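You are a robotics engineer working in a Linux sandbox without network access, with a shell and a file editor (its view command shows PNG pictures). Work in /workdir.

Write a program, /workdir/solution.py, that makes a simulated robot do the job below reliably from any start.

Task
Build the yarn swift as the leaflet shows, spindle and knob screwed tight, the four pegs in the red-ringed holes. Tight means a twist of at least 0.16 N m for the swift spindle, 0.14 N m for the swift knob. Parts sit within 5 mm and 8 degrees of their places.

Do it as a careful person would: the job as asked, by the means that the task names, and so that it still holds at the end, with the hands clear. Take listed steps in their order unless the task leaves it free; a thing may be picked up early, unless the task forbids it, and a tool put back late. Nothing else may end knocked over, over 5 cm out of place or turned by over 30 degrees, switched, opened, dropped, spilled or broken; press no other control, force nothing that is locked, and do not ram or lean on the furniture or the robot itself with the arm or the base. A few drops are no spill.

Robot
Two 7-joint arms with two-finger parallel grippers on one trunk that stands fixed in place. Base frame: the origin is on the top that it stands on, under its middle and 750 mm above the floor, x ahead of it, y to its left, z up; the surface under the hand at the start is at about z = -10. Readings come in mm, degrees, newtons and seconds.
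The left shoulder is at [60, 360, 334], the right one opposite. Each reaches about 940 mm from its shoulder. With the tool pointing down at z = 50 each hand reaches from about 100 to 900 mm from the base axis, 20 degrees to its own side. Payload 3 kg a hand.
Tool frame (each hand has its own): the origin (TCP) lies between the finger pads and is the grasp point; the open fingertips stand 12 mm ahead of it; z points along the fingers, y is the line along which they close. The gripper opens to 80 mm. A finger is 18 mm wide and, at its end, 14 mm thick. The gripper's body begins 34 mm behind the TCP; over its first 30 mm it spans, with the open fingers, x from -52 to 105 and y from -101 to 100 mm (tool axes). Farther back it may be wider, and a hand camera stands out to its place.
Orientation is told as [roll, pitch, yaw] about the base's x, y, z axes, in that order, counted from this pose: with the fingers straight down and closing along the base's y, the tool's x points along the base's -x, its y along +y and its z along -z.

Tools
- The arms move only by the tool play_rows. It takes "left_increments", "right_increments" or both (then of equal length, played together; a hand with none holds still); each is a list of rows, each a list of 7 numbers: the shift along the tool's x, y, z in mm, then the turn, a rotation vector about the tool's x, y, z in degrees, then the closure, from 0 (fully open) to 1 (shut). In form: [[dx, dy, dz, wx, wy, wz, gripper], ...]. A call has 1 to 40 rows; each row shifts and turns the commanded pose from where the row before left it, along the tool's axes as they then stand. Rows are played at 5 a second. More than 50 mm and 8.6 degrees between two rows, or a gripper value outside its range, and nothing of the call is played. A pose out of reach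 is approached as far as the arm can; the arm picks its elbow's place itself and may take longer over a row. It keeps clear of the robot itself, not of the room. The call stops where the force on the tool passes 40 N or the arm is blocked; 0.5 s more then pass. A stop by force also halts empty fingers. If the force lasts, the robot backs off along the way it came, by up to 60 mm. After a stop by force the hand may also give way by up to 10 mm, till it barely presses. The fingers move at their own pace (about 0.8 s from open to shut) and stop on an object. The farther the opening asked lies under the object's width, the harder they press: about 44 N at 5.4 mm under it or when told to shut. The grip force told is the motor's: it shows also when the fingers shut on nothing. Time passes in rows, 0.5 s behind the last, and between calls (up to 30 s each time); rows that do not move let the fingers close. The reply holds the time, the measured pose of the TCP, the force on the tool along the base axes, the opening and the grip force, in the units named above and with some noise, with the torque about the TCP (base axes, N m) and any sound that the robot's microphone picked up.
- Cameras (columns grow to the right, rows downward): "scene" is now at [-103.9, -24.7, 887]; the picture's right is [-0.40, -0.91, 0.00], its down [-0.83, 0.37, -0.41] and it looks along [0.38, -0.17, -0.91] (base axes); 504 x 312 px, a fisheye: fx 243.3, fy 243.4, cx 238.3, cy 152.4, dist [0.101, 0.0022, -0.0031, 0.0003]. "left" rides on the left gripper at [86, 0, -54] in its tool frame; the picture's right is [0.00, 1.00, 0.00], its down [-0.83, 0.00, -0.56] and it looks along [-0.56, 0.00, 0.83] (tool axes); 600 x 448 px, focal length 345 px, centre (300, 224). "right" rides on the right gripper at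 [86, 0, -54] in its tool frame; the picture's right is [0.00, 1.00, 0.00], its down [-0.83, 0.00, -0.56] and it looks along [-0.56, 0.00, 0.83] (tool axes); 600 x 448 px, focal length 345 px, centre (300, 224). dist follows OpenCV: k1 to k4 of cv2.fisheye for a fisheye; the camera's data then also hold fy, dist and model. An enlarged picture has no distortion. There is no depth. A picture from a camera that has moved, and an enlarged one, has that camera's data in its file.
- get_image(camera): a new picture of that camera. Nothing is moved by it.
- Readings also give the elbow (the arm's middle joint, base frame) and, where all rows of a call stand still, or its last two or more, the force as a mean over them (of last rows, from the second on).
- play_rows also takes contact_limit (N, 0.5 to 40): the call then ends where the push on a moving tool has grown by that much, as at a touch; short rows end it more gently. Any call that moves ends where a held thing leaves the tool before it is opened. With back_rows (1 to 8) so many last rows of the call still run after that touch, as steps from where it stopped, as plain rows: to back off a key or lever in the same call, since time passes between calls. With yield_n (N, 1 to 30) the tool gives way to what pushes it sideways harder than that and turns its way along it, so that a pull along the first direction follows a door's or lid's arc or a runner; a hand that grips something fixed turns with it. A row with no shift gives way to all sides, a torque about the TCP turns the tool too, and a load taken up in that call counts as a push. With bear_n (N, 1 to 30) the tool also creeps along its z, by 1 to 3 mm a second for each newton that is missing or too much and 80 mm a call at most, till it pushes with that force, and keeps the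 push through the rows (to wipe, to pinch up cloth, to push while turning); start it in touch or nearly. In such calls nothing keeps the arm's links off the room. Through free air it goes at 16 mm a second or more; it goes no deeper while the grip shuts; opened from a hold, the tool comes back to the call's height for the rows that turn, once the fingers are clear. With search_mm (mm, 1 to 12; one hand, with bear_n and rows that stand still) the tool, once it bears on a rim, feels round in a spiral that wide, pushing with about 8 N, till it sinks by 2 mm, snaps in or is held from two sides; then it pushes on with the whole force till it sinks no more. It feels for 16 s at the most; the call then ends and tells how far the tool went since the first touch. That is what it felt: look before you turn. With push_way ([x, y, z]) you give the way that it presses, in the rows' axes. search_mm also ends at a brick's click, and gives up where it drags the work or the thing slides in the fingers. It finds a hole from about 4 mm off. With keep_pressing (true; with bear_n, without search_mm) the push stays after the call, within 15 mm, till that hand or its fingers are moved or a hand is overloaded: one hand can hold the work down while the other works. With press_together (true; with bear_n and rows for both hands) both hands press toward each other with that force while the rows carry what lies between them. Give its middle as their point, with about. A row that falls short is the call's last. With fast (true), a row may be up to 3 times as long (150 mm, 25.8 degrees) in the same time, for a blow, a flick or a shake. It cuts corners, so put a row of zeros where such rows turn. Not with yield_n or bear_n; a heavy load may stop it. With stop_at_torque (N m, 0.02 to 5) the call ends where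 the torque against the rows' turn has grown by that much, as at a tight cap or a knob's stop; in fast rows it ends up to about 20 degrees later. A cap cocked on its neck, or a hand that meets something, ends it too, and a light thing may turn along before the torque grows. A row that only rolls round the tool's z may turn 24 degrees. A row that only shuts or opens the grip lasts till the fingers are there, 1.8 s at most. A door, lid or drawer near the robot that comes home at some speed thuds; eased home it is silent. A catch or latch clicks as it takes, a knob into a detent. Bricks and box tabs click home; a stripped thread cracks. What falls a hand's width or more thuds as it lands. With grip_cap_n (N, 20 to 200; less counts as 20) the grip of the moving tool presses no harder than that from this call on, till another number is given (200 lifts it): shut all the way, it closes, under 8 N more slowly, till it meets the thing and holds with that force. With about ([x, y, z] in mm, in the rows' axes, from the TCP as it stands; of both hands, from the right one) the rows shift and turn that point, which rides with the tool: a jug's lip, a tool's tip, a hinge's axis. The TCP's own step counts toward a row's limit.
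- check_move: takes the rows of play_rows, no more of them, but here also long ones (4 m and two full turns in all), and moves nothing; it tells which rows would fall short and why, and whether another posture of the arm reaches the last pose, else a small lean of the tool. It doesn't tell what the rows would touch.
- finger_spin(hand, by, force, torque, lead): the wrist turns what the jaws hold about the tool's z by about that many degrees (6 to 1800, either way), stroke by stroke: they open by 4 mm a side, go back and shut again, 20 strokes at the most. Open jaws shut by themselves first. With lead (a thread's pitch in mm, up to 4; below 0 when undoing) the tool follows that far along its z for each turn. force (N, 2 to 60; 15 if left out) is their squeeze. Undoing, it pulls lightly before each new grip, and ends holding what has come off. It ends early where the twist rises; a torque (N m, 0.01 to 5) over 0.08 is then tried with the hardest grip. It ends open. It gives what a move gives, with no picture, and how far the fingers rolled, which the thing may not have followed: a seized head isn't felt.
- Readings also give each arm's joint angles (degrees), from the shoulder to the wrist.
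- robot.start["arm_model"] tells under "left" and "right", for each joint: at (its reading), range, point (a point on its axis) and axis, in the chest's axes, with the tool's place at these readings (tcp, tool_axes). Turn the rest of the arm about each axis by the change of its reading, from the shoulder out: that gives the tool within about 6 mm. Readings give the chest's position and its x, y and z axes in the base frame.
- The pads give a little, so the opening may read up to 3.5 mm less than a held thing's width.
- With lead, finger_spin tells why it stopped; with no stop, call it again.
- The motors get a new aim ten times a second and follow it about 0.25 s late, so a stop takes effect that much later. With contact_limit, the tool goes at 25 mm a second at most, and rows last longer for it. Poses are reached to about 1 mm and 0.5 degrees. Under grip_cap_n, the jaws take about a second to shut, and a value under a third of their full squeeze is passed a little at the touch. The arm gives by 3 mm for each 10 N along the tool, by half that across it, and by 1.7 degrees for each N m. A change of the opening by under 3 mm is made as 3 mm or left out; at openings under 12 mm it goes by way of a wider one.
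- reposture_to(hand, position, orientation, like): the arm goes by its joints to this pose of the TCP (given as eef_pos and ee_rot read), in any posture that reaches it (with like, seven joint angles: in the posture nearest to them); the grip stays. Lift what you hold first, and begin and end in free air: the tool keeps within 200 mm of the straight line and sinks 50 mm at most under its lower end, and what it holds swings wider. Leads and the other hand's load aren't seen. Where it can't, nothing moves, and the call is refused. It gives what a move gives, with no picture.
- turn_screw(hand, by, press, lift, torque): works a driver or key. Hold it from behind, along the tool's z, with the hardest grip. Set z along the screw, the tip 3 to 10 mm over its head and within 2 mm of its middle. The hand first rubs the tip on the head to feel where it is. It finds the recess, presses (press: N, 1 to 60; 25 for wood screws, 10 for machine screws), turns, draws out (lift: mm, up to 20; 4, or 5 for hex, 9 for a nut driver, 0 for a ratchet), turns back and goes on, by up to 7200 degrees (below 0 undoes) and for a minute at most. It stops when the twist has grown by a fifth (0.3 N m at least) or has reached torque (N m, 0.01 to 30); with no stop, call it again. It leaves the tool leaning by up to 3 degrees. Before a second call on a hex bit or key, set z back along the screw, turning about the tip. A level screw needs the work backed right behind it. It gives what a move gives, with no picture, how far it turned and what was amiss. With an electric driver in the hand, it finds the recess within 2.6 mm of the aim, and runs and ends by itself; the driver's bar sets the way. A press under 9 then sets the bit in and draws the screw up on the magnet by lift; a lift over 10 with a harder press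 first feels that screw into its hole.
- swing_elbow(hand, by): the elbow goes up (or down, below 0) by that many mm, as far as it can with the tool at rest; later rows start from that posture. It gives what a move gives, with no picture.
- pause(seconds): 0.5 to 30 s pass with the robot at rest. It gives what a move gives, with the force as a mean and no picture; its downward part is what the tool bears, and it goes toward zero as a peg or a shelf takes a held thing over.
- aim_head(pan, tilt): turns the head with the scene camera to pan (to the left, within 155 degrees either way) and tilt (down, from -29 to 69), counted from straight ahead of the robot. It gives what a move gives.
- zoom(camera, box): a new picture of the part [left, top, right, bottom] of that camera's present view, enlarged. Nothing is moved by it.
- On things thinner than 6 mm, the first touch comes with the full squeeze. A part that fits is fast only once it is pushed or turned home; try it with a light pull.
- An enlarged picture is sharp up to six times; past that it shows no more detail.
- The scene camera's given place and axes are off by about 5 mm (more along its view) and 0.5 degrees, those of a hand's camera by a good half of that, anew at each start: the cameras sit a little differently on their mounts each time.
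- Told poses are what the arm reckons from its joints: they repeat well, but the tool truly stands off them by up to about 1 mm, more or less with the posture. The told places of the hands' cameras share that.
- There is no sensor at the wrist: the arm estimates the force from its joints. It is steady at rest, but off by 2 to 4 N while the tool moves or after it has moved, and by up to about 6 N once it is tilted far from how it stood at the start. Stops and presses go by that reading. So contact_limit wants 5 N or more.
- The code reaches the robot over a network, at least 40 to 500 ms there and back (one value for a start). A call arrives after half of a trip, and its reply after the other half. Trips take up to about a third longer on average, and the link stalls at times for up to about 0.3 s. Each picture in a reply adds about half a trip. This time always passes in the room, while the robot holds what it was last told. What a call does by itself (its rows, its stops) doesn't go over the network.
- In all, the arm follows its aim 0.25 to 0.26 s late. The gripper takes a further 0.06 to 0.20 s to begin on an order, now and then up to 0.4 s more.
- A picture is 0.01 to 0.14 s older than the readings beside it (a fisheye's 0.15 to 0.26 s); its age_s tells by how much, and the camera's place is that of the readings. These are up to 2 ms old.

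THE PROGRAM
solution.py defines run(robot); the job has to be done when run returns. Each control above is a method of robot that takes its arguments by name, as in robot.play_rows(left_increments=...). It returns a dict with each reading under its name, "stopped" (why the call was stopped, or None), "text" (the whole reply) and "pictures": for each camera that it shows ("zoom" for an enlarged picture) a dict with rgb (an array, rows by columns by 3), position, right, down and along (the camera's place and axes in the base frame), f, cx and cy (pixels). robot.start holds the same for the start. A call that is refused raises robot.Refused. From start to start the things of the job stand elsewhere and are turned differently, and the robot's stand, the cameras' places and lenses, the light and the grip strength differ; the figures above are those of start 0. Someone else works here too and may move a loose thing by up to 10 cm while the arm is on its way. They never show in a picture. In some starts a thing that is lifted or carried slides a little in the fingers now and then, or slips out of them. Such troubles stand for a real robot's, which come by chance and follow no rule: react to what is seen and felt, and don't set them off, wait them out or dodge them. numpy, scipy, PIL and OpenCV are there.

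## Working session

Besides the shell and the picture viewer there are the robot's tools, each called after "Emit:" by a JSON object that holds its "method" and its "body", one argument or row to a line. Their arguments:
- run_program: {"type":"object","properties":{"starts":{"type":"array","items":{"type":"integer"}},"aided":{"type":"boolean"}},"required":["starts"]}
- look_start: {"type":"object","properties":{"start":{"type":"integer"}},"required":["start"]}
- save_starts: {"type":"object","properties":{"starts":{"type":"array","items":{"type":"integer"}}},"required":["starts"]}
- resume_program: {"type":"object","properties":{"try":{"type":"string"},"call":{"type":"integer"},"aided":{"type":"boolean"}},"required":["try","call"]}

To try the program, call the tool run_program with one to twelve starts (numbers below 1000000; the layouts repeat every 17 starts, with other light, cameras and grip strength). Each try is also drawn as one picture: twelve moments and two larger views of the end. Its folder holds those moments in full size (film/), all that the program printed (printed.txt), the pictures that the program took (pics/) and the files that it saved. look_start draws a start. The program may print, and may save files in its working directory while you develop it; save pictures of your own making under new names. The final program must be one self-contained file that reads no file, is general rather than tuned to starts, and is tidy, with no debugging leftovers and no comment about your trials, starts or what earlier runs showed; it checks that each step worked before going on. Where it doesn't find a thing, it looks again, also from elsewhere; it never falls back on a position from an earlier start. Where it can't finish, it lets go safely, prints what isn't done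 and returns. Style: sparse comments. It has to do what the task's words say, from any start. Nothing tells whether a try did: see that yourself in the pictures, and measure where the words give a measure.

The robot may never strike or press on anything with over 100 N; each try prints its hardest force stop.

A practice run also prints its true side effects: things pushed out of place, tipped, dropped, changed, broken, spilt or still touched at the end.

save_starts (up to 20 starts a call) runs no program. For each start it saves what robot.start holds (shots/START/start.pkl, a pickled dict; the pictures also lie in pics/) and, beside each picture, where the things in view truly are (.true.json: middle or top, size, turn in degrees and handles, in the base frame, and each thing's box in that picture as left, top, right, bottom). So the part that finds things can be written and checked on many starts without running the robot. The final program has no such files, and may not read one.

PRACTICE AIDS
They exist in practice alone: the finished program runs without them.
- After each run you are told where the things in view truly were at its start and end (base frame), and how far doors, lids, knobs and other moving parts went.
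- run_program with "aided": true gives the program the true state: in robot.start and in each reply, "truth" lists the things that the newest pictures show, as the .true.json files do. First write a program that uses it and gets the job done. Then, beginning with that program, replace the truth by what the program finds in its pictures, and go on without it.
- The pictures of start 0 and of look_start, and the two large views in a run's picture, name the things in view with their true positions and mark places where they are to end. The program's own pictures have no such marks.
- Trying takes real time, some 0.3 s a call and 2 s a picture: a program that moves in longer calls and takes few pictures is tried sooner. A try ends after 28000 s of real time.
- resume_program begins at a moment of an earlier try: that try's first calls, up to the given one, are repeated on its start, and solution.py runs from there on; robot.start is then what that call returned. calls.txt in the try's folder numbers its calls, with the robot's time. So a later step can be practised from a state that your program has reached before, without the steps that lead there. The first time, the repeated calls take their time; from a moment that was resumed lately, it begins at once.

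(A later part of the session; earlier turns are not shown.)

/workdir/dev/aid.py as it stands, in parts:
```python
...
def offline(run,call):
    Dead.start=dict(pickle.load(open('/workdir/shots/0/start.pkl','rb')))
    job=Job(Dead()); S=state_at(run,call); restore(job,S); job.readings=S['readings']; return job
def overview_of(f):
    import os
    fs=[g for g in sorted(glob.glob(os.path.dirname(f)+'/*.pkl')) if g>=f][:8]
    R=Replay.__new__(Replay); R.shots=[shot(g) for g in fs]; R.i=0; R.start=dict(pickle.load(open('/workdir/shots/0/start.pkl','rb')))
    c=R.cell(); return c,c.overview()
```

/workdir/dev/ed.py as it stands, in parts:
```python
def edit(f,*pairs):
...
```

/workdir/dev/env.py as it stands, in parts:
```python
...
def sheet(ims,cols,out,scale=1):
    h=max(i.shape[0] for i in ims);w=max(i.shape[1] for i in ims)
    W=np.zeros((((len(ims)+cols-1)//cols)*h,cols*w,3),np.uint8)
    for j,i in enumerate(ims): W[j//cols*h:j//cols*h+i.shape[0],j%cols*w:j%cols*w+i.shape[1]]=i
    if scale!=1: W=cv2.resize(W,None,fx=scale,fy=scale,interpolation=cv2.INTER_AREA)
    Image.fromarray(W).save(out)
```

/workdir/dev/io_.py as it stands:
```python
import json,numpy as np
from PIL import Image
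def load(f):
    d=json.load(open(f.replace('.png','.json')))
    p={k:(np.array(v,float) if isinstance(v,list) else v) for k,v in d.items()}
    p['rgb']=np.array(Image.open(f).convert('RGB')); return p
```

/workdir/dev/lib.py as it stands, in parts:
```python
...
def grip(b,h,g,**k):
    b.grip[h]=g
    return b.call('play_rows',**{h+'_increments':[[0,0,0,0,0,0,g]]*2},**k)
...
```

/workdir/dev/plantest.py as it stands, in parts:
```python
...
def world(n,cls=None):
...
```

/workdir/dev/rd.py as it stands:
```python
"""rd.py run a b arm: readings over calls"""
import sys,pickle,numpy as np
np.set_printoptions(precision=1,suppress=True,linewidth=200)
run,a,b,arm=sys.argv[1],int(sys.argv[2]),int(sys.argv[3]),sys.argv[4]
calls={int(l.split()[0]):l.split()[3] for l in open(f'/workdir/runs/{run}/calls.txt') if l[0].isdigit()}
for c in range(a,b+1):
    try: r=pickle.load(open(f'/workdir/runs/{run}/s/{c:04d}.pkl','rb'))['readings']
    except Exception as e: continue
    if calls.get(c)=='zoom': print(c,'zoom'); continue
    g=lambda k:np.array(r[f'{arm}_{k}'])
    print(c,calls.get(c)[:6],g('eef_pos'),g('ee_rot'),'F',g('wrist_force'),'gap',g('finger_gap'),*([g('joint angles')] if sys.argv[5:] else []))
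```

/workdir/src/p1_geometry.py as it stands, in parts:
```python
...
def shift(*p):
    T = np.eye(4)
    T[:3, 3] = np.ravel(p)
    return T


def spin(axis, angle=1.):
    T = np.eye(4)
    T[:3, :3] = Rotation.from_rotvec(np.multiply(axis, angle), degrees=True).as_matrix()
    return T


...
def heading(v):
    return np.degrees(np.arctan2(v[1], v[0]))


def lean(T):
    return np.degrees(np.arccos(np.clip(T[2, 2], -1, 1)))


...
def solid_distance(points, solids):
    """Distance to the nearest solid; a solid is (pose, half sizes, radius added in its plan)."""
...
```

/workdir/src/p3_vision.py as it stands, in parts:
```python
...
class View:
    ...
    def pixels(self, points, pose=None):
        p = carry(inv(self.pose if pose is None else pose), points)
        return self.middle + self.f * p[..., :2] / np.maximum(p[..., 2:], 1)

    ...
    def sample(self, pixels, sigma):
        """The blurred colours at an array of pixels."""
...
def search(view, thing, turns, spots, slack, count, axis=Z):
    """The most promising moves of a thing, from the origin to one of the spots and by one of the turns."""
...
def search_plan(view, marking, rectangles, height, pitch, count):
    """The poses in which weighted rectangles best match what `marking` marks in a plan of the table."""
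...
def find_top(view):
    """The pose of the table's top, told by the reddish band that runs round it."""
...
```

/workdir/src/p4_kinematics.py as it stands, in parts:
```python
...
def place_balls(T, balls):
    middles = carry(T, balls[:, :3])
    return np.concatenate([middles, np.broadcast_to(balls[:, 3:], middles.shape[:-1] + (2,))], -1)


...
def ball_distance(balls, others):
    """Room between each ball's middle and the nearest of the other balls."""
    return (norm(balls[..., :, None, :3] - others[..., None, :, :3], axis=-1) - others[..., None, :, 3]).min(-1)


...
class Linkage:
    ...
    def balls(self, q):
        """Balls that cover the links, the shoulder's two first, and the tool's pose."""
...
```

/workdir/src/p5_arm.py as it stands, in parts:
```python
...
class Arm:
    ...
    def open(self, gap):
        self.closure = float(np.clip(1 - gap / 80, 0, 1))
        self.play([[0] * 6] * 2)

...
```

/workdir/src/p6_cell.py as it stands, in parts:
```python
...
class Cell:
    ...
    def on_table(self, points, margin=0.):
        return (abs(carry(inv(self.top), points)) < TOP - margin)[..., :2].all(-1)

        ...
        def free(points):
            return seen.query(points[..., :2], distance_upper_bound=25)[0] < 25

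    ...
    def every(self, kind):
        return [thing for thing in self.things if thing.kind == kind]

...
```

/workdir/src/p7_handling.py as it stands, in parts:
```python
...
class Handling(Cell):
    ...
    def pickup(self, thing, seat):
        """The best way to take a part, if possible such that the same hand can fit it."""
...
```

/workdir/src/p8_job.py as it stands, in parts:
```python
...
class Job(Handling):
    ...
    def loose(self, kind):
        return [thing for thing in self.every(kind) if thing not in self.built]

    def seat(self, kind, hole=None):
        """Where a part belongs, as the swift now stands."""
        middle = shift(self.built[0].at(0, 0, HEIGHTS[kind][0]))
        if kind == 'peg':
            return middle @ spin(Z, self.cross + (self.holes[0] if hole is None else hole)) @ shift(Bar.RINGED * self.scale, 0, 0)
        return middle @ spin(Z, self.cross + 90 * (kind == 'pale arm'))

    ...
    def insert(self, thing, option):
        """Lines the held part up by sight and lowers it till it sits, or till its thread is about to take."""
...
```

```bash
cd /workdir; cat dev/trial.py dev/aid.py dev/env.py dev/ed.py dev/build.py dev/rep.sh dev/sh.py; cat /tmp/t.py; cat solution.py
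```

```text
"""Practice wrapper: logs what the job does, saves small copies of the fitted pictures."""
exec(open('/workdir/dev/env.py').read()); exec(open('/workdir/dev/aid.py').read())
import os,traceback,builtins
np.set_printoptions(precision=1,suppress=True,linewidth=200)
LOG=[]; J=[None]; STOP=dict(setbacks=99,built=99)
class Halt(Exception): pass
def log(*a):
    with open('log.txt','a') as f: print('%4d'%J[0].spy.calls,*a,file=f)
def wrap(cls,name,before=None,after=None):
    f=getattr(cls,name)
    def g(self,*a,**k):
        m=before(self,*a,**k) if before else None
        r=f(self,*a,**k)
        if after: after(self,m,r,*a,**k)
        return r
    setattr(cls,name,g)
def d6(T): return np.r_[T[:3,3],rotvec(T)]
_init=Setback.__init__
def _sb(self,*a): Exception.__init__(self,*a); log('SETBACK',*a); keep(J[0]); STOP['setbacks']-=1
Setback.__init__=_sb
wrap(Job,'orient',None,lambda s,m,r:log('orient',round(s.table,1),round(s.scale,3),s.built[0].spot,[np.r_[(a.mount_error@a.mount-a.mount)[:3,3],rotvec(a.mount_error)*10] for a in s.arms]))
wrap(Job,'calibrate',None,lambda s,m,r,a,f:log(' cal',a.name,r and '%s %.3f %.2f'%(r.spot,r.scale,r.score)))
wrap(Job,'track',lambda s,a,t:(t.middle,t.score),lambda s,m,r,a,t:log(' track',a.name[0],t.form,bool(r),'%.2f>%.2f'%(m[1],t.score),t.middle,t.middle-m[0]))
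wrap(Job,'inspect',lambda s,a,*v:a.hold,lambda s,m,r,a,*v:log(' inspect'+'2'*len(v),a.load.kind,'%.2f'%a.load.score,d6(a.hold@inv(m))))
wrap(Job,'watch',lambda s,a,k:(s.seat(k),s.cross),lambda s,m,r,a,k:log(' watch',k,'%.2f'%FIT[0],(s.seat(k)-m[0])[:2,3],'%.1f'%(s.cross-m[1]),'dz %.1f'%(r[1]-m[0])[2,3]))
wrap(Job,'measure',None,lambda s,m,r,v,seat,t,*h:log(' measure',t.kind,'%.2f %.1f'%(t.score,r),'true',true_proud(s,t,seat)))
wrap(Arm,'lower',None,lambda s,m,r,*a:log(' short %.1f'%r))
def true_proud(s,t,seat):
    key={'washer':'brass','peg':'skein'}.get(t.kind,t.kind.split()[0]); T=[u for u in getattr(s.spy,'truth',[]) if key in u['name']]
    if not T: return None
    u=min(T,key=lambda u:norm(u['centre']-seat[:3,3]))
    return '%.1f'%(u['centre'][2]-seat[2,3]-s.scale*(22 if t.is_bar else t.shape.h[-1])/2),u['tilt']
wrap(Job,'take',lambda s,t,o:log('take',t.kind,o.arm.name,'cost %.0f'%o.cost,'tilt %.0f'%lean(o.pose@o.grip.pose@DOWN),o.path[0],o.posture.round()))
wrap(Job,'insert',lambda s,t,o,*a:log('insert',t.kind,o.arm.name,'cost %.0f'%o.cost,o.path[0],o.posture.round()))
wrap(Job,'close_on',None,lambda s,m,r,a,t,g:log(' gap %.1f of %.1f'%(a.gap,g.width),a.reading('gripper_force'),a.reading('wrist_force')))
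wrap(Job,'hand_over',lambda s,a:log('hand_over',a.name))
wrap(Job,'set_down',lambda s,a,*x:log('set_down',a.name))
wrap(Job,'choose_cross',None,lambda s,m,r:log('cross',s.cross,r))
wrap(Job,'twist',lambda s,a,t:s.spy.calls,lambda s,m,r,a,t:log(' twist %.2f'%r,(s.spy.calls-m)//6))
def _added(s,m,r,k):
    log('ADDED',k,'t=%.0f'%s.readings['time'])
    if len(s.built)>STOP['built']: raise Halt
wrap(Job,'add',None,_added)
def _rec(s):
    if STOP['setbacks']<0: raise Halt
wrap(Job,'recover',_rec)
FIT=[0]; GAP={}; _fit=fit
def fit(view,things,spread,reach,pivot,solids=(),starts=(np.eye(4),)):
    move,score=_fit(view,things,spread,reach,pivot,solids,starts); FIT[0]=score
    if view.size[0]<1000 and score>=getattr(view,'best',0):
        view.best=score; im=rgb_of(view).copy()
        for t in things: im=draw(view,im,view.expected_edges(t,list(solids),move),1,(0,200,255))
        Image.fromarray(im).save('v/%04d.jpg'%J[0].spy.calls,quality=80)
    return move,score
def keep(job): pickle.dump(snapshot(job),open('s/%04d.pkl'%job.spy.calls,'wb'))
RESUME=[]
_jinit=Job.__init__
def _ji(self,robot):
    if RESUME:
        pics={n:robot.get_image(camera=n)['pictures'][n] for n in SIDES}
        robot.start=dict(robot.pause(seconds=.5),pictures=pics)
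    _jinit(self,robot); J[0]=self; os.makedirs('v',exist_ok=True); os.makedirs('s',exist_ok=True); self.spy=spy=spy_on(self)
    if RESUME: restore(self,state_at(*RESUME)); spy.calls=RESUME[1]+3
    def call(name,**k):
        keep(self)
        try: r=spy(name,**k)
        except robot.Refused as e: log('  refused',name,str(e)[:150]); raise
        if r.get('stopped'): log('  stopped',name,r['stopped'][11:].replace(' hand','').replace('the ','')[:36])
        for a in self.arms:
            if a.load and a.closure==1 and abs(a.gap-GAP.get(a.name,0))>1.2: log('  GAP',a.name,a.load.kind,GAP.get(a.name),a.gap,name,a.tool[:3,3])
            GAP[a.name]=a.gap
        for line in r['text'].split('\n'):
            if 'sound' in line or 'heard' in line: log('  ',line[:150])
        return r
    self.call=call
Job.__init__=_ji
_run=run
def run(robot):
    try: _run(robot)
    except Halt: pass
    except Exception: log(traceback.format_exc()); raise
    try: verdict(robot)
    except Exception as e: builtins.print('no verdict',repr(e)[:50])
    L=open('log.txt').read().split('\n')
def verdict(robot):
    T=robot.get_image(camera='scene').get('truth'); j=J[0]
    if not T or len(j.built)<10: return
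    foot=[t for t in T if 'foot' in t['name']][0]; z0=foot['foot_top_z'][0]; out=[]
    for key,h in (('spindle',118.5),('brass',143.3),('dark',156.3),('pale',156.3),('knob',187.3),('skein',209.3)):
        for t in T:
            if key in t['name']: out.append('%s %.0f/%.0f/%d'%(key[:2],norm(np.subtract(t['centre'],foot['centre'])[:2])-(key=='skein')*140*j.scale,t['centre'][2]-z0-h*j.scale,t['tilt']))
    log('VERDICT',*out)
def true_things(truth):
    """Poses from the practice truth."""
    out=[]; s=None
    for t in truth:
        if 'arm' in t['name'] and t['tilt']<3: s=t['size'][0]/380
    if s is None:
        s=[t['size'][0]/170 for t in truth if 'foot' in t['name']][0]
    for t in truth:
        n=t['name']; c=np.array(t['centre'],float)
        kind={'limestone swift foot':'foot','brass washer':'washer','dark swift arm':'dark arm','pale swift arm':'pale arm','skein peg':'peg','swift spindle':'spindle','swift knob':'knob','leaflet':'leaflet'}.get(n)
        if kind is None: continue
        sh=SHAPES[kind]
        if kind=='leaflet':
            k=t['size'][0]/426
            out.append(Thing(kind,kind,shift(c[0],c[1],t['foot_top_z'][0])@spin(Z,t['yaw'])@shift(0,-t['size'][1]/2,0),k)); continue
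        L=22 if 'arm' in kind else sh.h[-1]
        if t['tilt']>60 and 'arm' not in kind: T=shift(c)@spin(Z,t['yaw']+180)@spin(Y,90)@shift(0,0,-L*s/2)
        else: T=shift(c)@spin(Z,t['yaw'])@shift(0,0,-L*s/2)
        out.append(Thing(kind,{'washer':'washer on block','peg':'peg in block'}.get(kind,kind) if t['tilt']<20 and c[2]<100 else kind,T,s))
    return out,s
def layout(i):
    T={}
    for j in [i%17]+[k for k in (17,28,34,45,51,62) if k%17==i%17]:
        for f in sorted(glob.glob(f'/workdir/shots/{j}/pics/*.true.json')):
            for t in json.load(open(f))['things']:
                if not any(u['name']==t['name'] and norm(np.subtract(u['centre'],t['centre']))<10 for u in T.values()): T[len(T)]=t
    if i%17==10: T[99]=dict(name='leaflet',centre=[635,-274,116],size=[398,182,251],yaw=-108,tilt=0,foot_top_z=[-9,242])
    return list(T.values())

def spy_on(c):
    """Saves every enlarged picture with the readings beside it."""
    import os; os.makedirs('d',exist_ok=True)
    call=c.call
    def spy(name,**k):
        r=call(name,**k); spy.calls+=1
        if 'truth' in r: spy.truth=r['truth']
        if name in('zoom','get_image'):
            p=dict(r['pictures']['zoom' if name=='zoom' else k['camera']]); p['rgb']=cv2.imencode('.png',p['rgb'])[1]
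            pickle.dump(dict(pic=p,name=name,args=k,tag=spy.tag,readings={a:b for a,b in c.readings.items() if a not in('pictures','truth')},truth=r.get('truth')),open(f'd/{spy.calls:04d}.pkl','wb'))
        return r
    spy.calls=0; spy.tag=''; c.call=spy
    return spy
def shot(f):
    e=pickle.load(open(f,'rb')); e['pic']['rgb']=cv2.imdecode(e['pic']['rgb'],1); return e
class Replay:
    """Stands in for the robot: gives back the saved pictures of a collecting run in their order."""
    class Refused(Exception): pass
    def __init__(self,run):
        self.shots=[shot(f) for f in sorted(glob.glob(f'/workdir/runs/{run}/d/*.pkl'))]; self.i=0
        self.start=dict(pickle.load(open('/workdir/shots/0/start.pkl','rb')))
        self.truth=[e['truth'] for e in self.shots if e['name']=='get_image'][0]
    def cell(self):
        c=Cell(self); c.readings=self.shots[0]['readings']; c.park=lambda:None; return c
    def aim_head(self,**k): return {}
    def next(self,key):
        self.i+=1; return {'pictures':{key:self.shots[self.i-1]['pic']}}
    def get_image(self,camera): return self.next(camera)
    def zoom(self,**k): return self.next('zoom')
def rgb_of(v):
    mix=np.array([[.33,.33,.33],[.8,-.8,0],[.3,.3,-.6]]); return np.clip(v.colours@inv(mix).T*115,0,255).astype(np.uint8)

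def snapshot(self):
    return dict(things=[dict(vars(t)) for t in self.things],built=[self.things.index(t) for t in self.built],
        plain={k:v for k,v in vars(self).items() if k not in('robot','readings','things','built','arms','spy','call','mirages','threaded')},threaded=self.things.index(self.threaded) if self.threaded else None,
        readings={a:b for a,b in self.readings.items() if a not in('pictures','truth')},
        arms=[dict(mount=a.mount,mount_error=a.mount_error,hold=a.hold,closure=a.closure,trail=a.trail,grip=a.grip and tuple(a.grip),load=self.things.index(a.load) if a.load else None) for a in self.arms])
def restore(job,S):
    job.things=[]
    for d in S['things']:
        t=Thing.__new__(Thing); vars(t).update(d); job.things.append(t)
    job.built=[job.things[i] for i in S['built']]; vars(job).update(S['plain']); job.threaded=None if S.get('threaded') is None else job.things[S['threaded']]
    for a,d in zip(job.arms,S['arms']):
        vars(a).update(d); a.grip=d['grip'] and Grip(*d['grip']); a.load=None if d['load'] is None else job.things[d['load']]
def state_at(run,call):
    """The job's state as the given call returned and just before the next one."""
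    return pickle.load(open(glob.glob(f'/workdir/runs/{run}*/s/{call:04d}.pkl')[0],'rb'))
class Dead:
    class Refused(Exception): pass
    start=None
def offline(run,call):
    Dead.start=dict(pickle.load(open('/workdir/shots/0/start.pkl','rb')))
    job=Job(Dead()); S=state_at(run,call); restore(job,S); job.readings=S['readings']; return job
def overview_of(f):
    import os
    fs=[g for g in sorted(glob.glob(os.path.dirname(f)+'/*.pkl')) if g>=f][:8]
    R=Replay.__new__(Replay); R.shots=[shot(g) for g in fs]; R.i=0; R.start=dict(pickle.load(open('/workdir/shots/0/start.pkl','rb')))
    c=R.cell(); return c,c.overview()
import glob,sys,json,time,pickle
sys.path.insert(0,'/workdir/dev')
for _f in sorted(glob.glob('/workdir/src/p*.py')): exec(compile(open(_f).read(),_f,'exec'))
from io_ import load
from PIL import Image
def draw(view,rgb,edges,k=2,colour=(0,255,255)):
    im=rgb if rgb.shape[1]!=view.size[0] or k==1 else cv2.resize(rgb,None,fx=k,fy=k,interpolation=cv2.INTER_CUBIC)
    for u,v in view.pixels(edges[:,:3]):
        cv2.circle(im,(int(((u+.5)*k-.5)*8),int(((v+.5)*k-.5)*8)),8,colour,-1,cv2.LINE_AA,3)
    return im
def sheet(ims,cols,out,scale=1):
    h=max(i.shape[0] for i in ims);w=max(i.shape[1] for i in ims)
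    W=np.zeros((((len(ims)+cols-1)//cols)*h,cols*w,3),np.uint8)
    for j,i in enumerate(ims): W[j//cols*h:j//cols*h+i.shape[0],j%cols*w:j%cols*w+i.shape[1]]=i
    if scale!=1: W=cv2.resize(W,None,fx=scale,fy=scale,interpolation=cv2.INTER_AREA)
    Image.fromarray(W).save(out)
def edit(f,*pairs):
    import glob
    f=f if '/' in f else glob.glob(f'/workdir/src/{f}*.py')[0]
    s=open(f).read()
    for p in pairs:
        if len(p)==2:
            assert s.count(p[0])==1,(f,p[0],s.count(p[0])); s=s.replace(*p)
        else:
            a=s.index(p[0]); b=s.index(p[1],a) if p[1] else len(s); s=s[:a]+p[2]+s[b:]
    open(f,'w').write(s)
import glob,re,sys
s=''.join(open(f).read().strip('\n')+'\n\n\n' for f in sorted(glob.glob('/workdir/src/p*.py'))).rstrip('\n')+'\n'
open(sys.argv[1] if sys.argv[1:] else '/workdir/solution.py','w').write(re.sub(r'\n{4,}','\n\n\n',s))
#!/bin/bash
for d in /workdir/runs/$1_start*; do s=${d##*start}; echo "== $s (L$((s%17))) added $(grep -c ADDED $d/log.txt) F=$(grep -m1 ' gap ' $d/log.txt | awk '{print $6}') $(grep twist $d/log.txt | awk '{printf "%s ",$3}')"; grep "SETBACK\|GAP\|VERDICT\|refused\|sound\|heard\|Error\|set_down" $d/log.txt | cut -c1-170 | head -${2:-9}; done
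"""sh.py RUN out cols scale calls... : sheet of overlays"""
import sys,glob,cv2,numpy as np
run=sys.argv[1]; cols=int(sys.argv[2]); k=float(sys.argv[3])
fs=[glob.glob(f'/workdir/runs/{run}*/v/{int(c):04d}.jpg')[0] for c in sys.argv[4:]]
ims=[cv2.resize(cv2.imread(f),None,fx=k,fy=k,interpolation=cv2.INTER_AREA) for f in fs]
for i,f in zip(ims,fs): cv2.putText(i,f[-8:-4],(3,14),0,.5,(255,255,255),1)
h=max(i.shape[0] for i in ims);w=max(i.shape[1] for i in ims)
W=np.zeros((((len(ims)+cols-1)//cols)*h,cols*w,3),np.uint8)
for j,i in enumerate(ims): W[j//cols*h:j//cols*h+i.shape[0],j%cols*w:j%cols*w+i.shape[1]]=i
cv2.imwrite('/tmp/s.png',W)
exec(open('/workdir/dev/env.py').read()); exec(open('/workdir/dev/aid.py').read())
np.set_printoptions(precision=0,suppress=True,linewidth=200)
j=offline('038_start129',371); j.lost={}
c,v=overview_of('/workdir/runs/038_start129/d/0364.pkl'); v.pose=j.head_error@v.pose
fs=find_streaks
def find_streaks(*a):
    r=fs(*a); print([(str(T[:3,3]),heading(T[:3,0]).round()) for T in r]); return r
rf=Cell.refine; R=[]
def refine(s,*a):
    r=rf(s,*a); R.append((r.score,r)); return r
Cell.refine=refine
j.candidates(v,'pale arm',RESTS['pale arm'][1],j.seen_solids()); R.sort(key=lambda r:-r[0])
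for s,g in R[:4]: print(s,g.score,g.middle,heading(g.pose[:3,0]))
im=draw(v,rgb_of(v).copy(),v.expected_edges(R[0][1],j.seen_solids()),3,(0,200,255))
Image.fromarray(np.rot90(im[1050:2100,1830:2130])).save('/tmp/s.png')
exec(open('/workdir/dev/trial.py').read()); STOP['setbacks']=8
```

```bash
cd /workdir; cat > /tmp/t2.py <<'E'
exec(open('/workdir/dev/env.py').read()); exec(open('/workdir/dev/aid.py').read())
np.set_printoptions(precision=0,suppress=True,linewidth=200)
j=offline('038_start129',371); j.lost={}
c,v=overview_of('/workdir/runs/038_start129/d/0364.pkl'); v.pose=j.head_error@v.pose
pitch=6
grid=np.mgrid[-500:1300:pitch, -1300:1300:pitch, :1][..., 0].T + (j.table+18)*Z
plan=v.sample(v.pixels(grid), pitch/2.5)
p8=np.uint8(np.clip(100 * plan + [0, 100, 100], 0, 255))
ims=[]
mix=np.array([[.33,.33,.33],[.8,-.8,0],[.3,.3,-.6]])
ims.append(np.clip(plan@inv(mix).T*115,0,255).astype(np.uint8))
for w in (15,25):
    d=norm(np.float32(p8) - cv2.medianBlur(p8, w), axis=-1)
    ims.append(np.uint8(np.clip(d*10,0,255))[...,None].repeat(3,2)*np.uint8(j.on_table(grid,45))[...,None])
sheet([np.rot90(i)[30:260,70:370][:,::-1] for i in ims],3,'/tmp/s.png',2)
E
python /tmp/t2.py
```

```text
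(no output)
```

View /tmp/s.png

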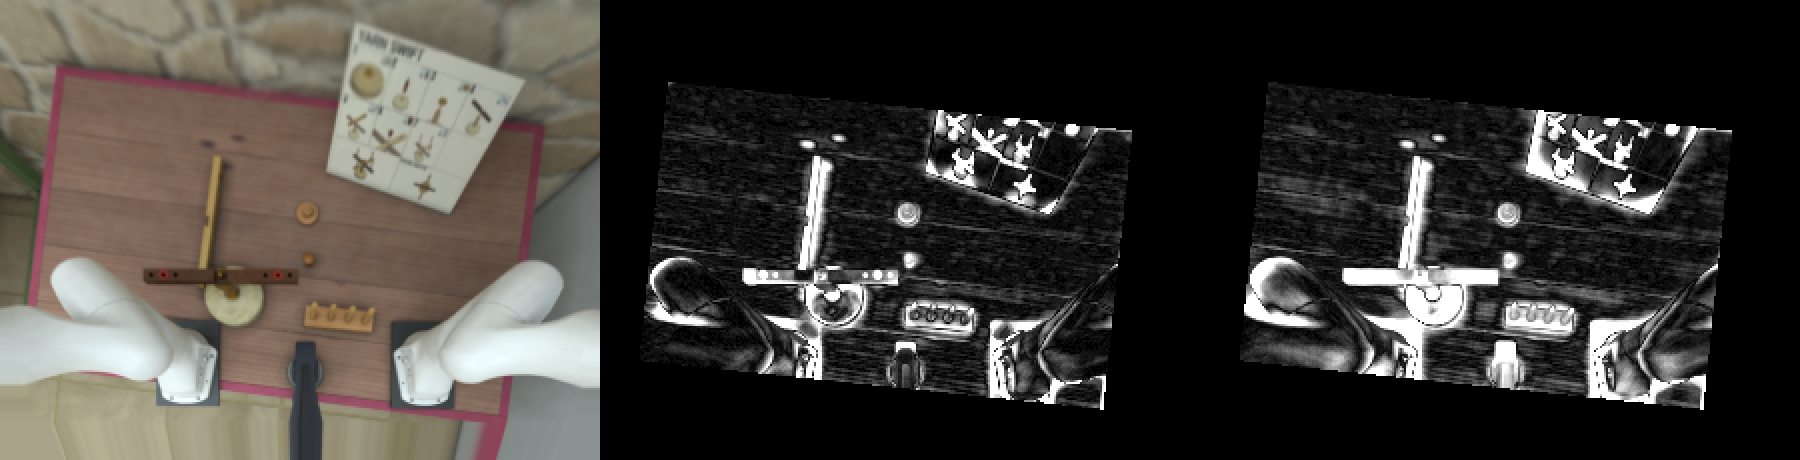

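```bash
cd /workdir; python - <<'E'
import sys; sys.path.insert(0,'dev')
from ed import edit
edit('p3',("cv2.medianBlur(plan, 15), axis=-1) / 20, 1)","cv2.medianBlur(plan, 25), axis=-1) / 25, 1)"),("(length + 20, 30, -1)], height, 6, 3)","(length + 20, 45, -1)], height, 6, 3)"))
edit('p6',("""        def free(points):
            return seen.query(points[..., :2], distance_upper_bound=25)[0] < 25
""","""        def free(points):
            return (seen.query(points[..., :2], distance_upper_bound=25)[0] < 25) & self.on_table(points, 45)
"""))
E
time python /tmp/t.py; cat > /tmp/t3.py <<'E'
exec(open('/workdir/dev/env.py').read()); exec(open('/workdir/dev/aid.py').read())
np.set_printoptions(precision=0,suppress=True,linewidth=200)
O=pickle.load(open('/workdir/dev/overviews.pkl','rb'))
for L in sorted(O):
    out=[]
    for f in O[L][:3]:
        c,v=overview_of(f); t=time.time(); T=find_top(v); out.append('%s %.1f (%.1fs)'%(T[:2,3],heading(T[:3,0]),time.time()-t))
    print(L,*out)
E
python /tmp/t3.py; grep -n "TOPS\|tops" dev/plantest.py | head -5
```

```text
[('[448. 278.  10.]', np.float64(-12.0)), ('[526. 260.  10.]', np.float64(-12.0)), ('[352. 296.  10.]', np.float64(-10.0))]
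0.23051574777287012 0.21129976908332604 [409. 290.   7.] -9.842915680242392
0.1868328551767654 0.1708792170766827 [435. 285.   7.] -11.496856975829086
0.18497339171534347 0.16259653803822693 [379. 290.   7.] -7.814569983081121
0.1837535540970081 0.17200293031817965 [409. 290.   7.] 169.84787092115835
real	0m7.231s
user	0m7.059s
sys	0m0.322s
Traceback (most recent call last):
  File "/tmp/t3.py", line 7, in <module>
    c,v=overview_of(f); t=time.time(); T=find_top(v); out.append('%s %.1f (%.1fs)'%(T[:2,3],heading(T[:3,0]),time.time()-t))
        ~~~~~~~~~~~^^^
  File "<string>", line 87, in overview_of
  File "<string>", line 53, in cell
IndexError: list index out of range
```

```bash
cd /workdir; python - <<'E'
import sys; sys.path.insert(0,'dev')
from ed import edit
edit('p6',("""            moves = [T @ shift(along, 0, -18) @ spin(Z, turn) for T in streaks
                     for along in range(-45, 46, 15) for turn in range(0, 360, step)]
""","""            moves = [move for T in streaks for turn in range(0, 360, step) for move in search(
                view, thing, heading(T[:3, 0]) + turn + np.arange(-8, 9), spots[norm(spots - T[:3, 3], axis=1) < 70], slack, 4)]
"""))
edit('p2',("spin(X, 90), 180, 5.)","spin(X, 90), 180, 2.5)"),("spin(X, 180), 360, 5.)","spin(X, 180), 360, 2.5)"))
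E
time python /tmp/t.py; python - <<'E'
import pickle
O=pickle.load(open('/workdir/dev/overviews.pkl','rb')); print({k:(len(v),v[:1]) for k,v in list(O.items())[:3]})
E
sed -n 1,40p dev/plantest.py
```

```text
[('[448. 278.  10.]', np.float64(-12.0)), ('[526. 260.  10.]', np.float64(-12.0)), ('[352. 296.  10.]', np.float64(-10.0))]
0.45823092067836374 0.4153521388588811 [446. 287.   7.] -7.622324218878881
0.41757453840424014 0.3832713610709574 [445. 287.   7.] 172.38943382744793
0.3559965208032749 0.32920412542021016 [462. 285.   7.] 172.40613739288932
0.34382791279127767 0.3187349461264077 [459. 285.   7.] 172.3849068514833
{15: (1, ['/workdir/runs/019_start100/d/0008.pkl']), 16: (1, ['/workdir/runs/019_start101/d/0008.pkl']), 0: (3, ['/workdir/runs/020_start102/d/0009.pkl'])}
exec(open('/workdir/dev/env.py').read()); exec(open('/workdir/dev/aid.py').read())
def world(n,cls=None):
    r=Replay('021_start111'); c=(cls or Handling)(r); c.readings=r.shots[0]['readings']
    c.things,s=true_things(layout(n)); c.scale=s; foot=c.every('foot')[0]; c.table=foot.spot[2]; foot.pose=shift(foot.spot); c.built=[foot]; c.floor=c.table+140
    x,y,a=[(380,0,-3),(350,280,6),(280,60,-40),(360,140,6),(390,190,1),(350,245,6),(380,-235,4),(380,110,0),(380,40,-1),(410,70,-4),(390,60,-6),(350,190,-3),(400,60,1),(400,130,-3),(370,-70,1),(390,220,3),(400,140,-1)][n%17]
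    c.top=shift(x,y,0)@spin(Z,a); c.walls=place_solids(c.top,WALLS)
    P=c.every('peg')
    while len(P)<4:
        P.append(P[-1].moved(shift(P[-1].spot-P[-2].spot))); c.things.append(P[-1])
    return c
if __name__=='__main__':
  for n in map(int,sys.argv[1:]):
    c=world(n); foot=c.built[0]; s=c.scale; t=time.time()
    def show(th,seats):
        o=c.pickup(th,seats)
        return ('%s%.0f/%d'%(o.arm.name[0].upper(),o.cost,[g.cost==o.grip.cost and np.allclose(g.pose,o.grip.pose) for g in grips(th)].index(True))).replace('/0','') if o.arm else 'NONE'
    out=[]
    for kind,h in (('spindle',60),('washer',141.3)):
        th=c.every(kind)[0]; seat=shift(foot.at(0,0,h)); out.append(show(th,seat)); th.pose=seat; th.form=kind; c.built.append(th)
    print(n,foot.spot[:2],*out,end='')
    old=[(t_,t_.pose,t_.form) for t_ in c.things]
    for yaw in (0,30,60):
        out=[]
        for kind,h,a in (('dark arm',145.3,0),('pale arm',145.3,90),('knob',169.3,0)):
            th=c.every(kind)[0]; seat=shift(foot.at(0,0,h))@spin(Z,yaw+a); out.append(show(th,seat)); th.pose=seat
        for k,th in enumerate(c.every('peg')):
            seat=shift(foot.at(0,0,151.3))@spin(Z,yaw+90*k)@shift(140*s,0,0); out.append(show(th,seat)); th.pose=seat; th.form='peg'
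        print(' |',*out,end='' if yaw<60 else ' %.0fs\n'%(time.time()-t))
        for t_,p,f in old: t_.pose=p; t_.form=f
real	0m5.321s
user	0m5.340s
sys	0m0.334s
```

```bash
cd /workdir; ls runs | tr '\n' ' '; du -sh runs; df -h /workdir | tail -1; cat > /tmp/t3.py <<'E'
exec(open('/workdir/dev/env.py').read()); exec(open('/workdir/dev/aid.py').read())
np.set_printoptions(precision=0,suppress=True,linewidth=200)
REF=[(380,0,-3),(350,280,6),(280,60,-40),(360,140,6),(390,190,1),(350,245,6),(380,-235,4),(380,110,0),(380,40,-1),(410,70,-4),(390,60,-6),(350,190,-3),(400,60,1),(400,130,-3),(370,-70,1),(390,220,3),(400,140,-1)]
import re
for d in sorted(glob.glob('/workdir/runs/*_start*')):
    fs=sorted(glob.glob(d+'/d/*.pkl'))
    if not fs: continue
    e=pickle.load(open(fs[0],'rb'))
    if e['name']!='get_image' or len(fs)<8: continue
    L=int(re.search(r'start(\d+)',d)[1])%17
    c,v=overview_of(fs[0]); t=time.time(); T=find_top(v); print(d[14:],L,'%s %.1f (%.1fs)'%(T[:2,3],heading(T[:3,0]),time.time()-t),REF[L])
E
python /tmp/t3.py; python dev/plantest.py 2
```

```text
002_start11 003_start11 004_start11 005_start11 007_start12 008_start12 009_start12 010_start12 011_start12 012_start12 013_start12 014_start12 015_start12 016_start12 017_start12 018_start12 018_start3 019_start100 019_start101 020_start102 020_start103 020_start106 020_start107 020_start108 020_start110 020_start112 020_start113 020_start116 021_start111 022_start111 023_start111 024_start115 025_start115 026_start115 027_start114 027_start115 028_start114 029_start114 030_start114 031_start114 032_start12 033_start114 034_start119 034_start120 034_start121 034_start122 034_start123 034_start124 034_start125 034_start126 035_start123 036_start119 036_start120 036_start121 036_start122 036_start123 036_start124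 036_start125 036_start126 037_start12 038_start121 038_start126 038_start127 038_start128 038_start129 038_start130 1.9G	runs
/dev/vda        252G  3.4G   78G   5% /
019_start100 15 [380. 230.] 1.5 (0.5s) (390, 220, 3)
019_start101 16 [400. 140.] -1.5 (0.5s) (400, 140, -1)
020_start102 0 [360.   0.] -1.5 (0.5s) (380, 0, -3)
020_start103 1 [350. 250.] 6.0 (0.5s) (350, 280, 6)
020_start106 4 [680. -70.] -87.0 (0.5s) (390, 190, 1)
020_start107 5 [350. 250.] 6.0 (0.5s) (350, 245, 6)
020_start108 6 [ 380. -240.] 4.5 (0.5s) (380, -235, 4)
020_start110 8 [380.  30.] 0.0 (0.5s) (380, 40, -1)
020_start112 10 [380.  60.] -6.0 (0.5s) (390, 60, -6)
020_start113 11 [350. 180.] -3.0 (0.5s) (350, 190, -3)
020_start116 14 [370. -70.] 1.5 (0.5s) (370, -70, 1)
021_start111 9 [410.  70.] -4.5 (0.5s) (410, 70, -4)
025_start115 13 [390. 130.] -3.0 (0.5s) (400, 130, -3)
026_start115 13 [390. 130.] -3.0 (0.5s) (400, 130, -3)
027_start114 12 [400.  60.] 0.0 (0.5s) (400, 60, 1)
027_start115 13 [390. 130.] -3.0 (0.5s) (400, 130, -3)
036_start119 0 [370.   0.] -3.0 (0.5s) (380, 0, -3)
036_start120 1 [350. 280.] 6.0 (0.5s) (350, 280, 6)
036_start121 2 [280.  60.] -40.5 (0.5s) (280, 60, -40)
036_start122 3 [360. 140.] 6.0 (0.5s) (360, 140, 6)
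036_start123 4 [390. 190.] 1.5 (0.5s) (390, 190, 1)
036_start124 5 [350. 240.] 6.0 (0.4s) (350, 245, 6)
036_start125 6 [ 380. -230.] 4.5 (0.5s) (380, -235, 4)
036_start126 7 [380. 110.] 0.0 (0.5s) (380, 110, 0)
038_start121 2 [280.  60.] -40.5 (0.5s) (280, 60, -40)
038_start126 7 [380. 110.] 0.0 (0.5s) (380, 110, 0)
038_start127 8 [380.  30.] -1.5 (0.5s) (380, 40, -1)
038_start128 9 [410.  80.] -4.5 (0.5s) (410, 70, -4)
038_start129 10 [380.  60.] -7.5 (0.5s) (390, 60, -6)
038_start130 11 [350. 190.] -3.0 (0.5s) (350, 190, -3)
2 [361.  22.] R143/10 L4 | R4 L2 L45/2 L23 L22 L42/2 NONE | R4 L2 L58/2 L26/2 L25 L42/2 NONE | R4 L2 L44/2 L23 L24 L42/2 NONE 12s
```

```bash
cd /workdir; cat > /tmp/t2.py <<'E'
exec(open('/workdir/dev/env.py').read()); exec(open('/workdir/dev/aid.py').read())
np.set_printoptions(precision=0,suppress=True,linewidth=200)
ims=[]
for d in ('020_start106','036_start123','020_start103'):
    c,v=overview_of(sorted(glob.glob(f'/workdir/runs/{d}/d/*.pkl'))[0])
    pitch=10
    grid=np.mgrid[-500:1300:pitch, -1300:1300:pitch, :1][..., 0].T 
    plan=v.sample(v.pixels(grid), pitch/2.5)
    mix=np.array([[.33,.33,.33],[.8,-.8,0],[.3,.3,-.6]])
    ims.append(np.clip(plan@inv(mix).T*115,0,255).astype(np.uint8))
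    d=np.minimum(5 * cv2.morphologyEx(plan[..., 1] / (plan[..., 0] + .3), cv2.MORPH_TOPHAT, np.ones((6, 6))), 1)
    ims.append(np.uint8(np.clip(d*255,0,255))[...,None].repeat(3,2))
sheet([np.rot90(i)[:,::-1] for i in ims[::2]+ims[1::2]],3,'/tmp/s.png',2)
E
python /tmp/t2.py
```

```text
(no output)
```

View /tmp/s.png

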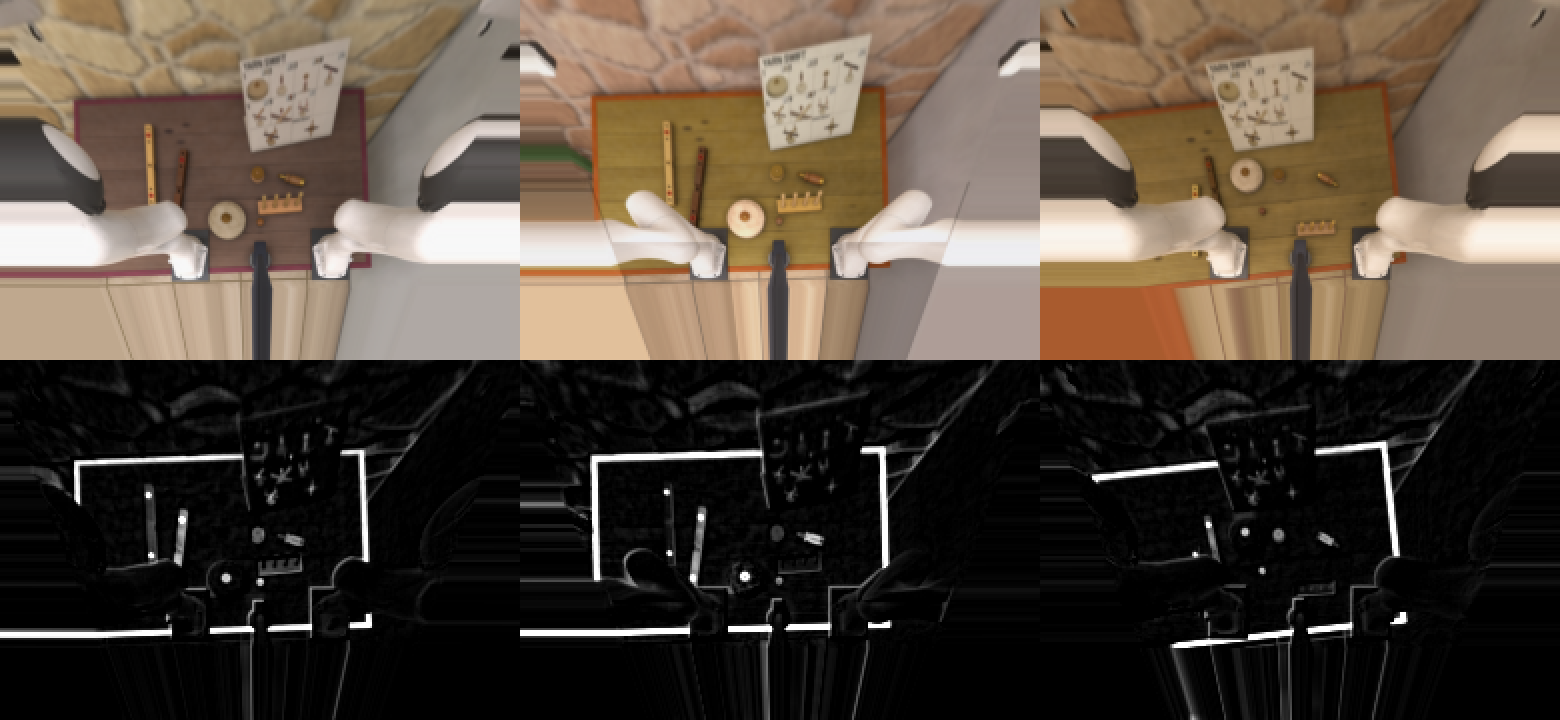

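```bash
cd /workdir; python - <<'E'
import sys; sys.path.insert(0,'dev')
from ed import edit
edit('p3',("def search_plan(view, marking, rectangles, height, pitch, count):","def search_plan(view, marking, rectangles, height, pitch, turns, count):"),
("""    grid, turns, matches = np.mgrid[-500:1300:pitch, -1300:1300:pitch, :1][..., 0].T + height * Z, np.arange(-90, 90, 1.5), []
""","""    grid, matches = np.mgrid[-500:1300:pitch, -1300:1300:pitch, :1][..., 0].T + height * Z, []
"""),
("((14, 1), (54, -.7), (-26, -.3))","((4, .6), (14, 1), (24, 1), (34, .6), (74, -2), (-36, -1))"),
("rims, 0, 10, 1)","rims, 0, 10, np.arange(-66, 67, 1.5), 1)"),
("""    length = 190 * scale
    return search_plan(view, streaks, [(length - 5, 2, 1), (length - 5, 8, 1), (length + 20, 45, -1)], height, 6, 3)""",
"""    rectangles = [(185 * scale, 2, 1), (185 * scale, 8, 1), (210 * scale, 45, -1)]
    return search_plan(view, streaks, rectangles, height, 6, np.arange(0, 180, 3), 3)"""))
E
python /tmp/t3.py; python /tmp/t.py
cat > /tmp/t4.py <<'E'
import sys; sys.argv=['x']
exec(open('/workdir/dev/plantest.py').read())
np.set_printoptions(precision=0,suppress=True,linewidth=200)
c=world(2)
for p in c.every('peg'): print(p.spot, solid_distance(p.middle,FIXTURES))
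print(c.scale)
E
python /tmp/t4.py; grep "take peg\|track . peg" runs/038_start121/log.txt
```

```text
019_start100 15 [380. 220.] 1.5 (0.4s) (390, 220, 3)
019_start101 16 [400. 140.] -1.5 (0.4s) (400, 140, -1)
020_start102 0 [360.   0.] -1.5 (0.4s) (380, 0, -3)
020_start103 1 [350. 240.] 7.5 (0.4s) (350, 280, 6)
020_start106 4 [380. 190.] 1.5 (0.4s) (390, 190, 1)
020_start107 5 [350. 240.] 6.0 (0.4s) (350, 245, 6)
020_start108 6 [ 380. -240.] 4.5 (0.4s) (380, -235, 4)
020_start110 8 [380.  30.] -1.5 (0.4s) (380, 40, -1)
020_start112 10 [380.  60.] -6.0 (0.4s) (390, 60, -6)
020_start113 11 [350. 180.] -3.0 (0.4s) (350, 190, -3)
020_start116 14 [370. -70.] 1.5 (0.4s) (370, -70, 1)
021_start111 9 [410.  70.] -4.5 (0.4s) (410, 70, -4)
025_start115 13 [390. 130.] -3.0 (0.4s) (400, 130, -3)
026_start115 13 [390. 130.] -3.0 (0.4s) (400, 130, -3)
027_start114 12 [400.  60.] 1.5 (0.4s) (400, 60, 1)
027_start115 13 [390. 130.] -3.0 (0.4s) (400, 130, -3)
036_start119 0 [370.   0.] -3.0 (0.4s) (380, 0, -3)
036_start120 1 [350. 270.] 7.5 (0.4s) (350, 280, 6)
036_start121 2 [280.  60.] -40.5 (0.4s) (280, 60, -40)
036_start122 3 [350. 140.] 4.5 (0.4s) (360, 140, 6)
036_start123 4 [390. 190.] 1.5 (0.4s) (390, 190, 1)
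036_start124 5 [350. 240.] 4.5 (0.4s) (350, 245, 6)
036_start125 6 [ 380. -230.] 3.0 (0.4s) (380, -235, 4)
036_start126 7 [380. 110.] 0.0 (0.4s) (380, 110, 0)
038_start121 2 [280.  60.] -40.5 (0.4s) (280, 60, -40)
038_start126 7 [380. 110.] 0.0 (0.4s) (380, 110, 0)
038_start127 8 [380.  30.] -1.5 (0.4s) (380, 40, -1)
038_start128 9 [410.  80.] -4.5 (0.4s) (410, 70, -4)
038_start129 10 [380.  60.] -7.5 (0.4s) (390, 60, -6)
038_start130 11 [340. 200.] -3.0 (0.4s) (350, 190, -3)
[('[448. 278.  10.]', np.float64(168.0)), ('[526. 260.  10.]', np.float64(168.0)), ('[340. 296.  10.]', np.float64(168.0))]
0.4582309206784788 0.4153521388589854 [446. 287.   7.] -7.622324218889537
0.41757453840424014 0.3832713610709574 [445. 287.   7.] 172.38943382744793
0.3559965208032749 0.32920412542021016 [462. 285.   7.] 172.40613739288932
0.34382791279127767 0.3187349461264077 [459. 285.   7.] 172.3849068514833
[  69. -130.    0.] 92.17676
[  34. -165.    0.] 113.46661
[  -2. -200.    0.] 85.0
[ -37. -234.    0.] 51.593582
0.9921052631578947
 103  track l peg in block False 0.38>0.38 [478.5 856.5  65.7] [0. 0. 0.]
 114  track l peg in block True 0.70>0.66 [  68.5 -130.4   65.7] [35.6 34.6 -0. ]
 118  track l peg in block True 0.55>0.66 [  33.2 -165.    65.6] [ 0.4 -0.2 -0.1]
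 122  track l peg in block True 0.63>0.62 [  -3.  -199.9   65.6] [-0.5 -0.4 -0. ]
 138  track r peg in block True 0.61>0.69 [ -37.3 -234.5   65.8] [ 1.1 -0.3 -0. ]
 548 take peg left cost 24 tilt 0 [  0.   0. 170.] [  8.  21.  88. 127. -27.  55.  -8.]
 553  track l peg in block True 0.66>0.54 [  33.  -164.9   65.6] [-0.2  0.1 -0. ]
 555  track l peg in block True 0.54>0.65 [  33.  -165.1   65.8] [-0.  -0.2  0.2]
 584 take peg left cost 22 tilt 15 [  0.   0. 170.] [ 83.   0.   2. 129.  14.  61.  47.]
 589  track l peg in block True 0.66>0.65 [  68.8 -130.6   65.6] [ 0.2 -0.2 -0.1]
 591  track l peg in block True 0.65>0.61 [  68.7 -130.5   65.8] [-0.1  0.1  0.2]
 619 take peg left cost 44 tilt 15 [  0.   0. 170.] [ 11.  46.  90. 128. -56.  50.  12.]
 625  track l peg in block True 0.62>0.58 [  -2.6 -199.3   65.6] [0.4 0.6 0. ]
 627  track l peg in block True 0.58>0.71 [  -2.6 -199.4   65.8] [ 0.1 -0.1  0.2]
 657 take peg left cost 86 tilt 30 [ 0.   0.  72.8] [ 53.  26.  42. 126. -82.  16.  74.]
 663  track l peg in block True 0.69>0.75 [ -38.2 -234.1   65.8] [-0.9  0.4  0. ]
 665  track l peg in block True 0.75>0.73 [ -38.1 -234.3   65.8] [ 0.1 -0.2 -0.1]
```

```bash
cd /workdir; cat > /tmp/t4.py <<'E'
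import sys; sys.argv=['x']
exec(open('/workdir/dev/plantest.py').read())
np.set_printoptions(precision=2,suppress=True,linewidth=200)
j=offline('038_start121',657); j.lost={}
peg=j.loose('peg')[0]; print(peg.spot)
o=j.pickup(peg,j.seat('peg')); print(o.cost,o.posture)
K=dict(KEEP_OUT)
for drop in range(4):
    for s in K: KEEP_OUT[s]=[k for i,k in enumerate(K[s]) if i!=drop]
    o=j.pickup(peg,j.seat('peg')); print(drop,o.cost,o.posture, o.arm and lean(o.pose@o.grip.pose@DOWN))
KEEP_OUT.update(K)
for c in (662,664,667):
    j=offline('038_start121',c); a=j.arms[0]
    links,tool=a.linkage.balls(a.joints); balls=np.hstack([links[:,2:],place_balls(tool,HAND_BALLS)])[0]
    print(c,a.tool[:3,3],[ (solid_distance(balls[:,:3],[k])-balls[:,3]).min().round(1) for k in KEEP_OUT[1]], (ball_distance(balls[8:],links[0,:3])-balls[8:,3]).min())
E
python /tmp/t4.py; python dev/rd.py 038_start121 657 672 left j
```

```text
[ -37.26 -234.63    0.38]
85.7040271625066 [ 52.84  26.48  41.62 125.87 -81.63  15.67  73.6 ]
0 63.606866647379235 [111.02 -39.9   28.84 163.87   1.91  95.25 -23.8 ] 45.053438988874376
1 85.7040271625066 [ 52.84  26.48  41.62 125.87 -81.63  15.67  73.6 ] 30.109765947401126
2 75.97532837900407 [ 29.82  55.11  75.15 120.4  -78.27  52.72  56.67] 15.109766000901956
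3 59.280873420925566 [ 19.37  41.1   84.04 127.05 -80.61  40.52  62.79] 30.109765947401126
662 [ -37.3 -234.6  160.9] [np.float64(301.1), np.float64(42.7), np.float64(49.4), np.float64(10.3)] 337.6202023062128
664 [ -37.9 -234.1  136.9] [np.float64(298.4), np.float64(29.7), np.float64(35.9), np.float64(16.3)] 339.2473213112829
667 [ -38.  -235.2  136.2] [np.float64(299.4), np.float64(28.5), np.float64(34.5), np.float64(19.4)] 342.212760499331
657 play_r [ 325.1 -113.1  331.4] [  0.5 -14.5 135.4] F [-0.4  0.3  1.3] gap 34.9 [  55.5    7.4    4.   107.     3.8   79.5 -166.2]
658 play_r [ 325.1 -113.1  331.3] [  0.5 -14.5 135.4] F [-0.4  0.4  1.4] gap 34.9 [  55.5    7.4    4.   107.     3.8   79.5 -166.2]
659 repost [243.8  41.9 427.5] [   0.1    0.  -106.4] F [ 0.1  0.2 -0.6] gap 34.9 [ 58.8 -35.    1.  137.9   0.5  77.  -46.9]
660 repost [ 236.2 -149.7  305.2] [ 32.2  -4.6 -92.4] F [-0.8  1.7  0.2] gap 34.9 [ 55.3  -4.1  22.  131.7 -40.7  46.6  13.6]
661 repost [ -37.6 -234.6  160.9] [ -0.1 -30.3 -89.7] F [-0.9  1.5 -1.1] gap 34.9 [ 53.7  26.3  40.8 125.8 -81.9  15.4  74.4]
662 play_r [ -37.3 -234.6  160.9] [ -0.2 -30.2 -89.7] F [-0.8  1.5 -1.2] gap 34.9 [ 53.6  26.3  40.8 125.8 -81.8  15.3  74.2]
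663 zoom
664 play_r [ -37.9 -234.1  136.9] [  0.3 -29.9 -90.4] F [-0.9  0.5  0.2] gap 34.9 [ 55.9  29.5  38.3 124.3 -87.8  15.6  78.6]
665 zoom
666 play_r [ -38.4 -234.3  136.4] [  0.3 -29.4 -90.3] F [-1.3  0.3  0.6] gap 34.9 [ 55.7  29.6  38.6 124.3 -86.3  15.9  77.3]
667 play_r [ -38.  -235.2  136.2] [ -0.3 -29.4 -89.5] F [-2.2 -0.2  0.2] gap 34.9 [ 55.7  29.8  38.6 124.1 -86.2  15.8  77.7]
668 play_r [ -38.4 -234.   136.4] [  0.3 -29.9 -90.4] F [-1.7  0.3 -1.2] gap 34.9 [ 56.   29.6  38.2 124.2 -87.9  15.7  78.8]
669 play_r [ -37.8 -234.2   88.1] [ -0.1 -29.6 -89.8] F [-2.2  0.7 -0.2] gap 34.9 [ 58.9  36.5  35.  120.5 -99.1  16.7  88.1]
670 play_r [ -38.2 -234.2   88.3] [ -0.1 -29.6 -90.3] F [-1.9  1.4 -0.4] gap 34.9 [ 58.9  36.5  35.  120.5 -99.1  16.4  87.6]
671 play_r [ -38.1 -234.3   89.3] [ -0.1 -29.6 -89.8] F [-2.5  1.6 -0.1] gap 34.9 [ 58.9  36.3  35.1 120.6 -98.8  16.7  87.9]
672 play_r [ -37.8 -234.4   89. ] [  0.3 -29.6 -89.9] F [-1.9  0.8 -0.7] gap 12.8 [ 59.   36.3  35.  120.6 -98.8  17.   87.8]
```

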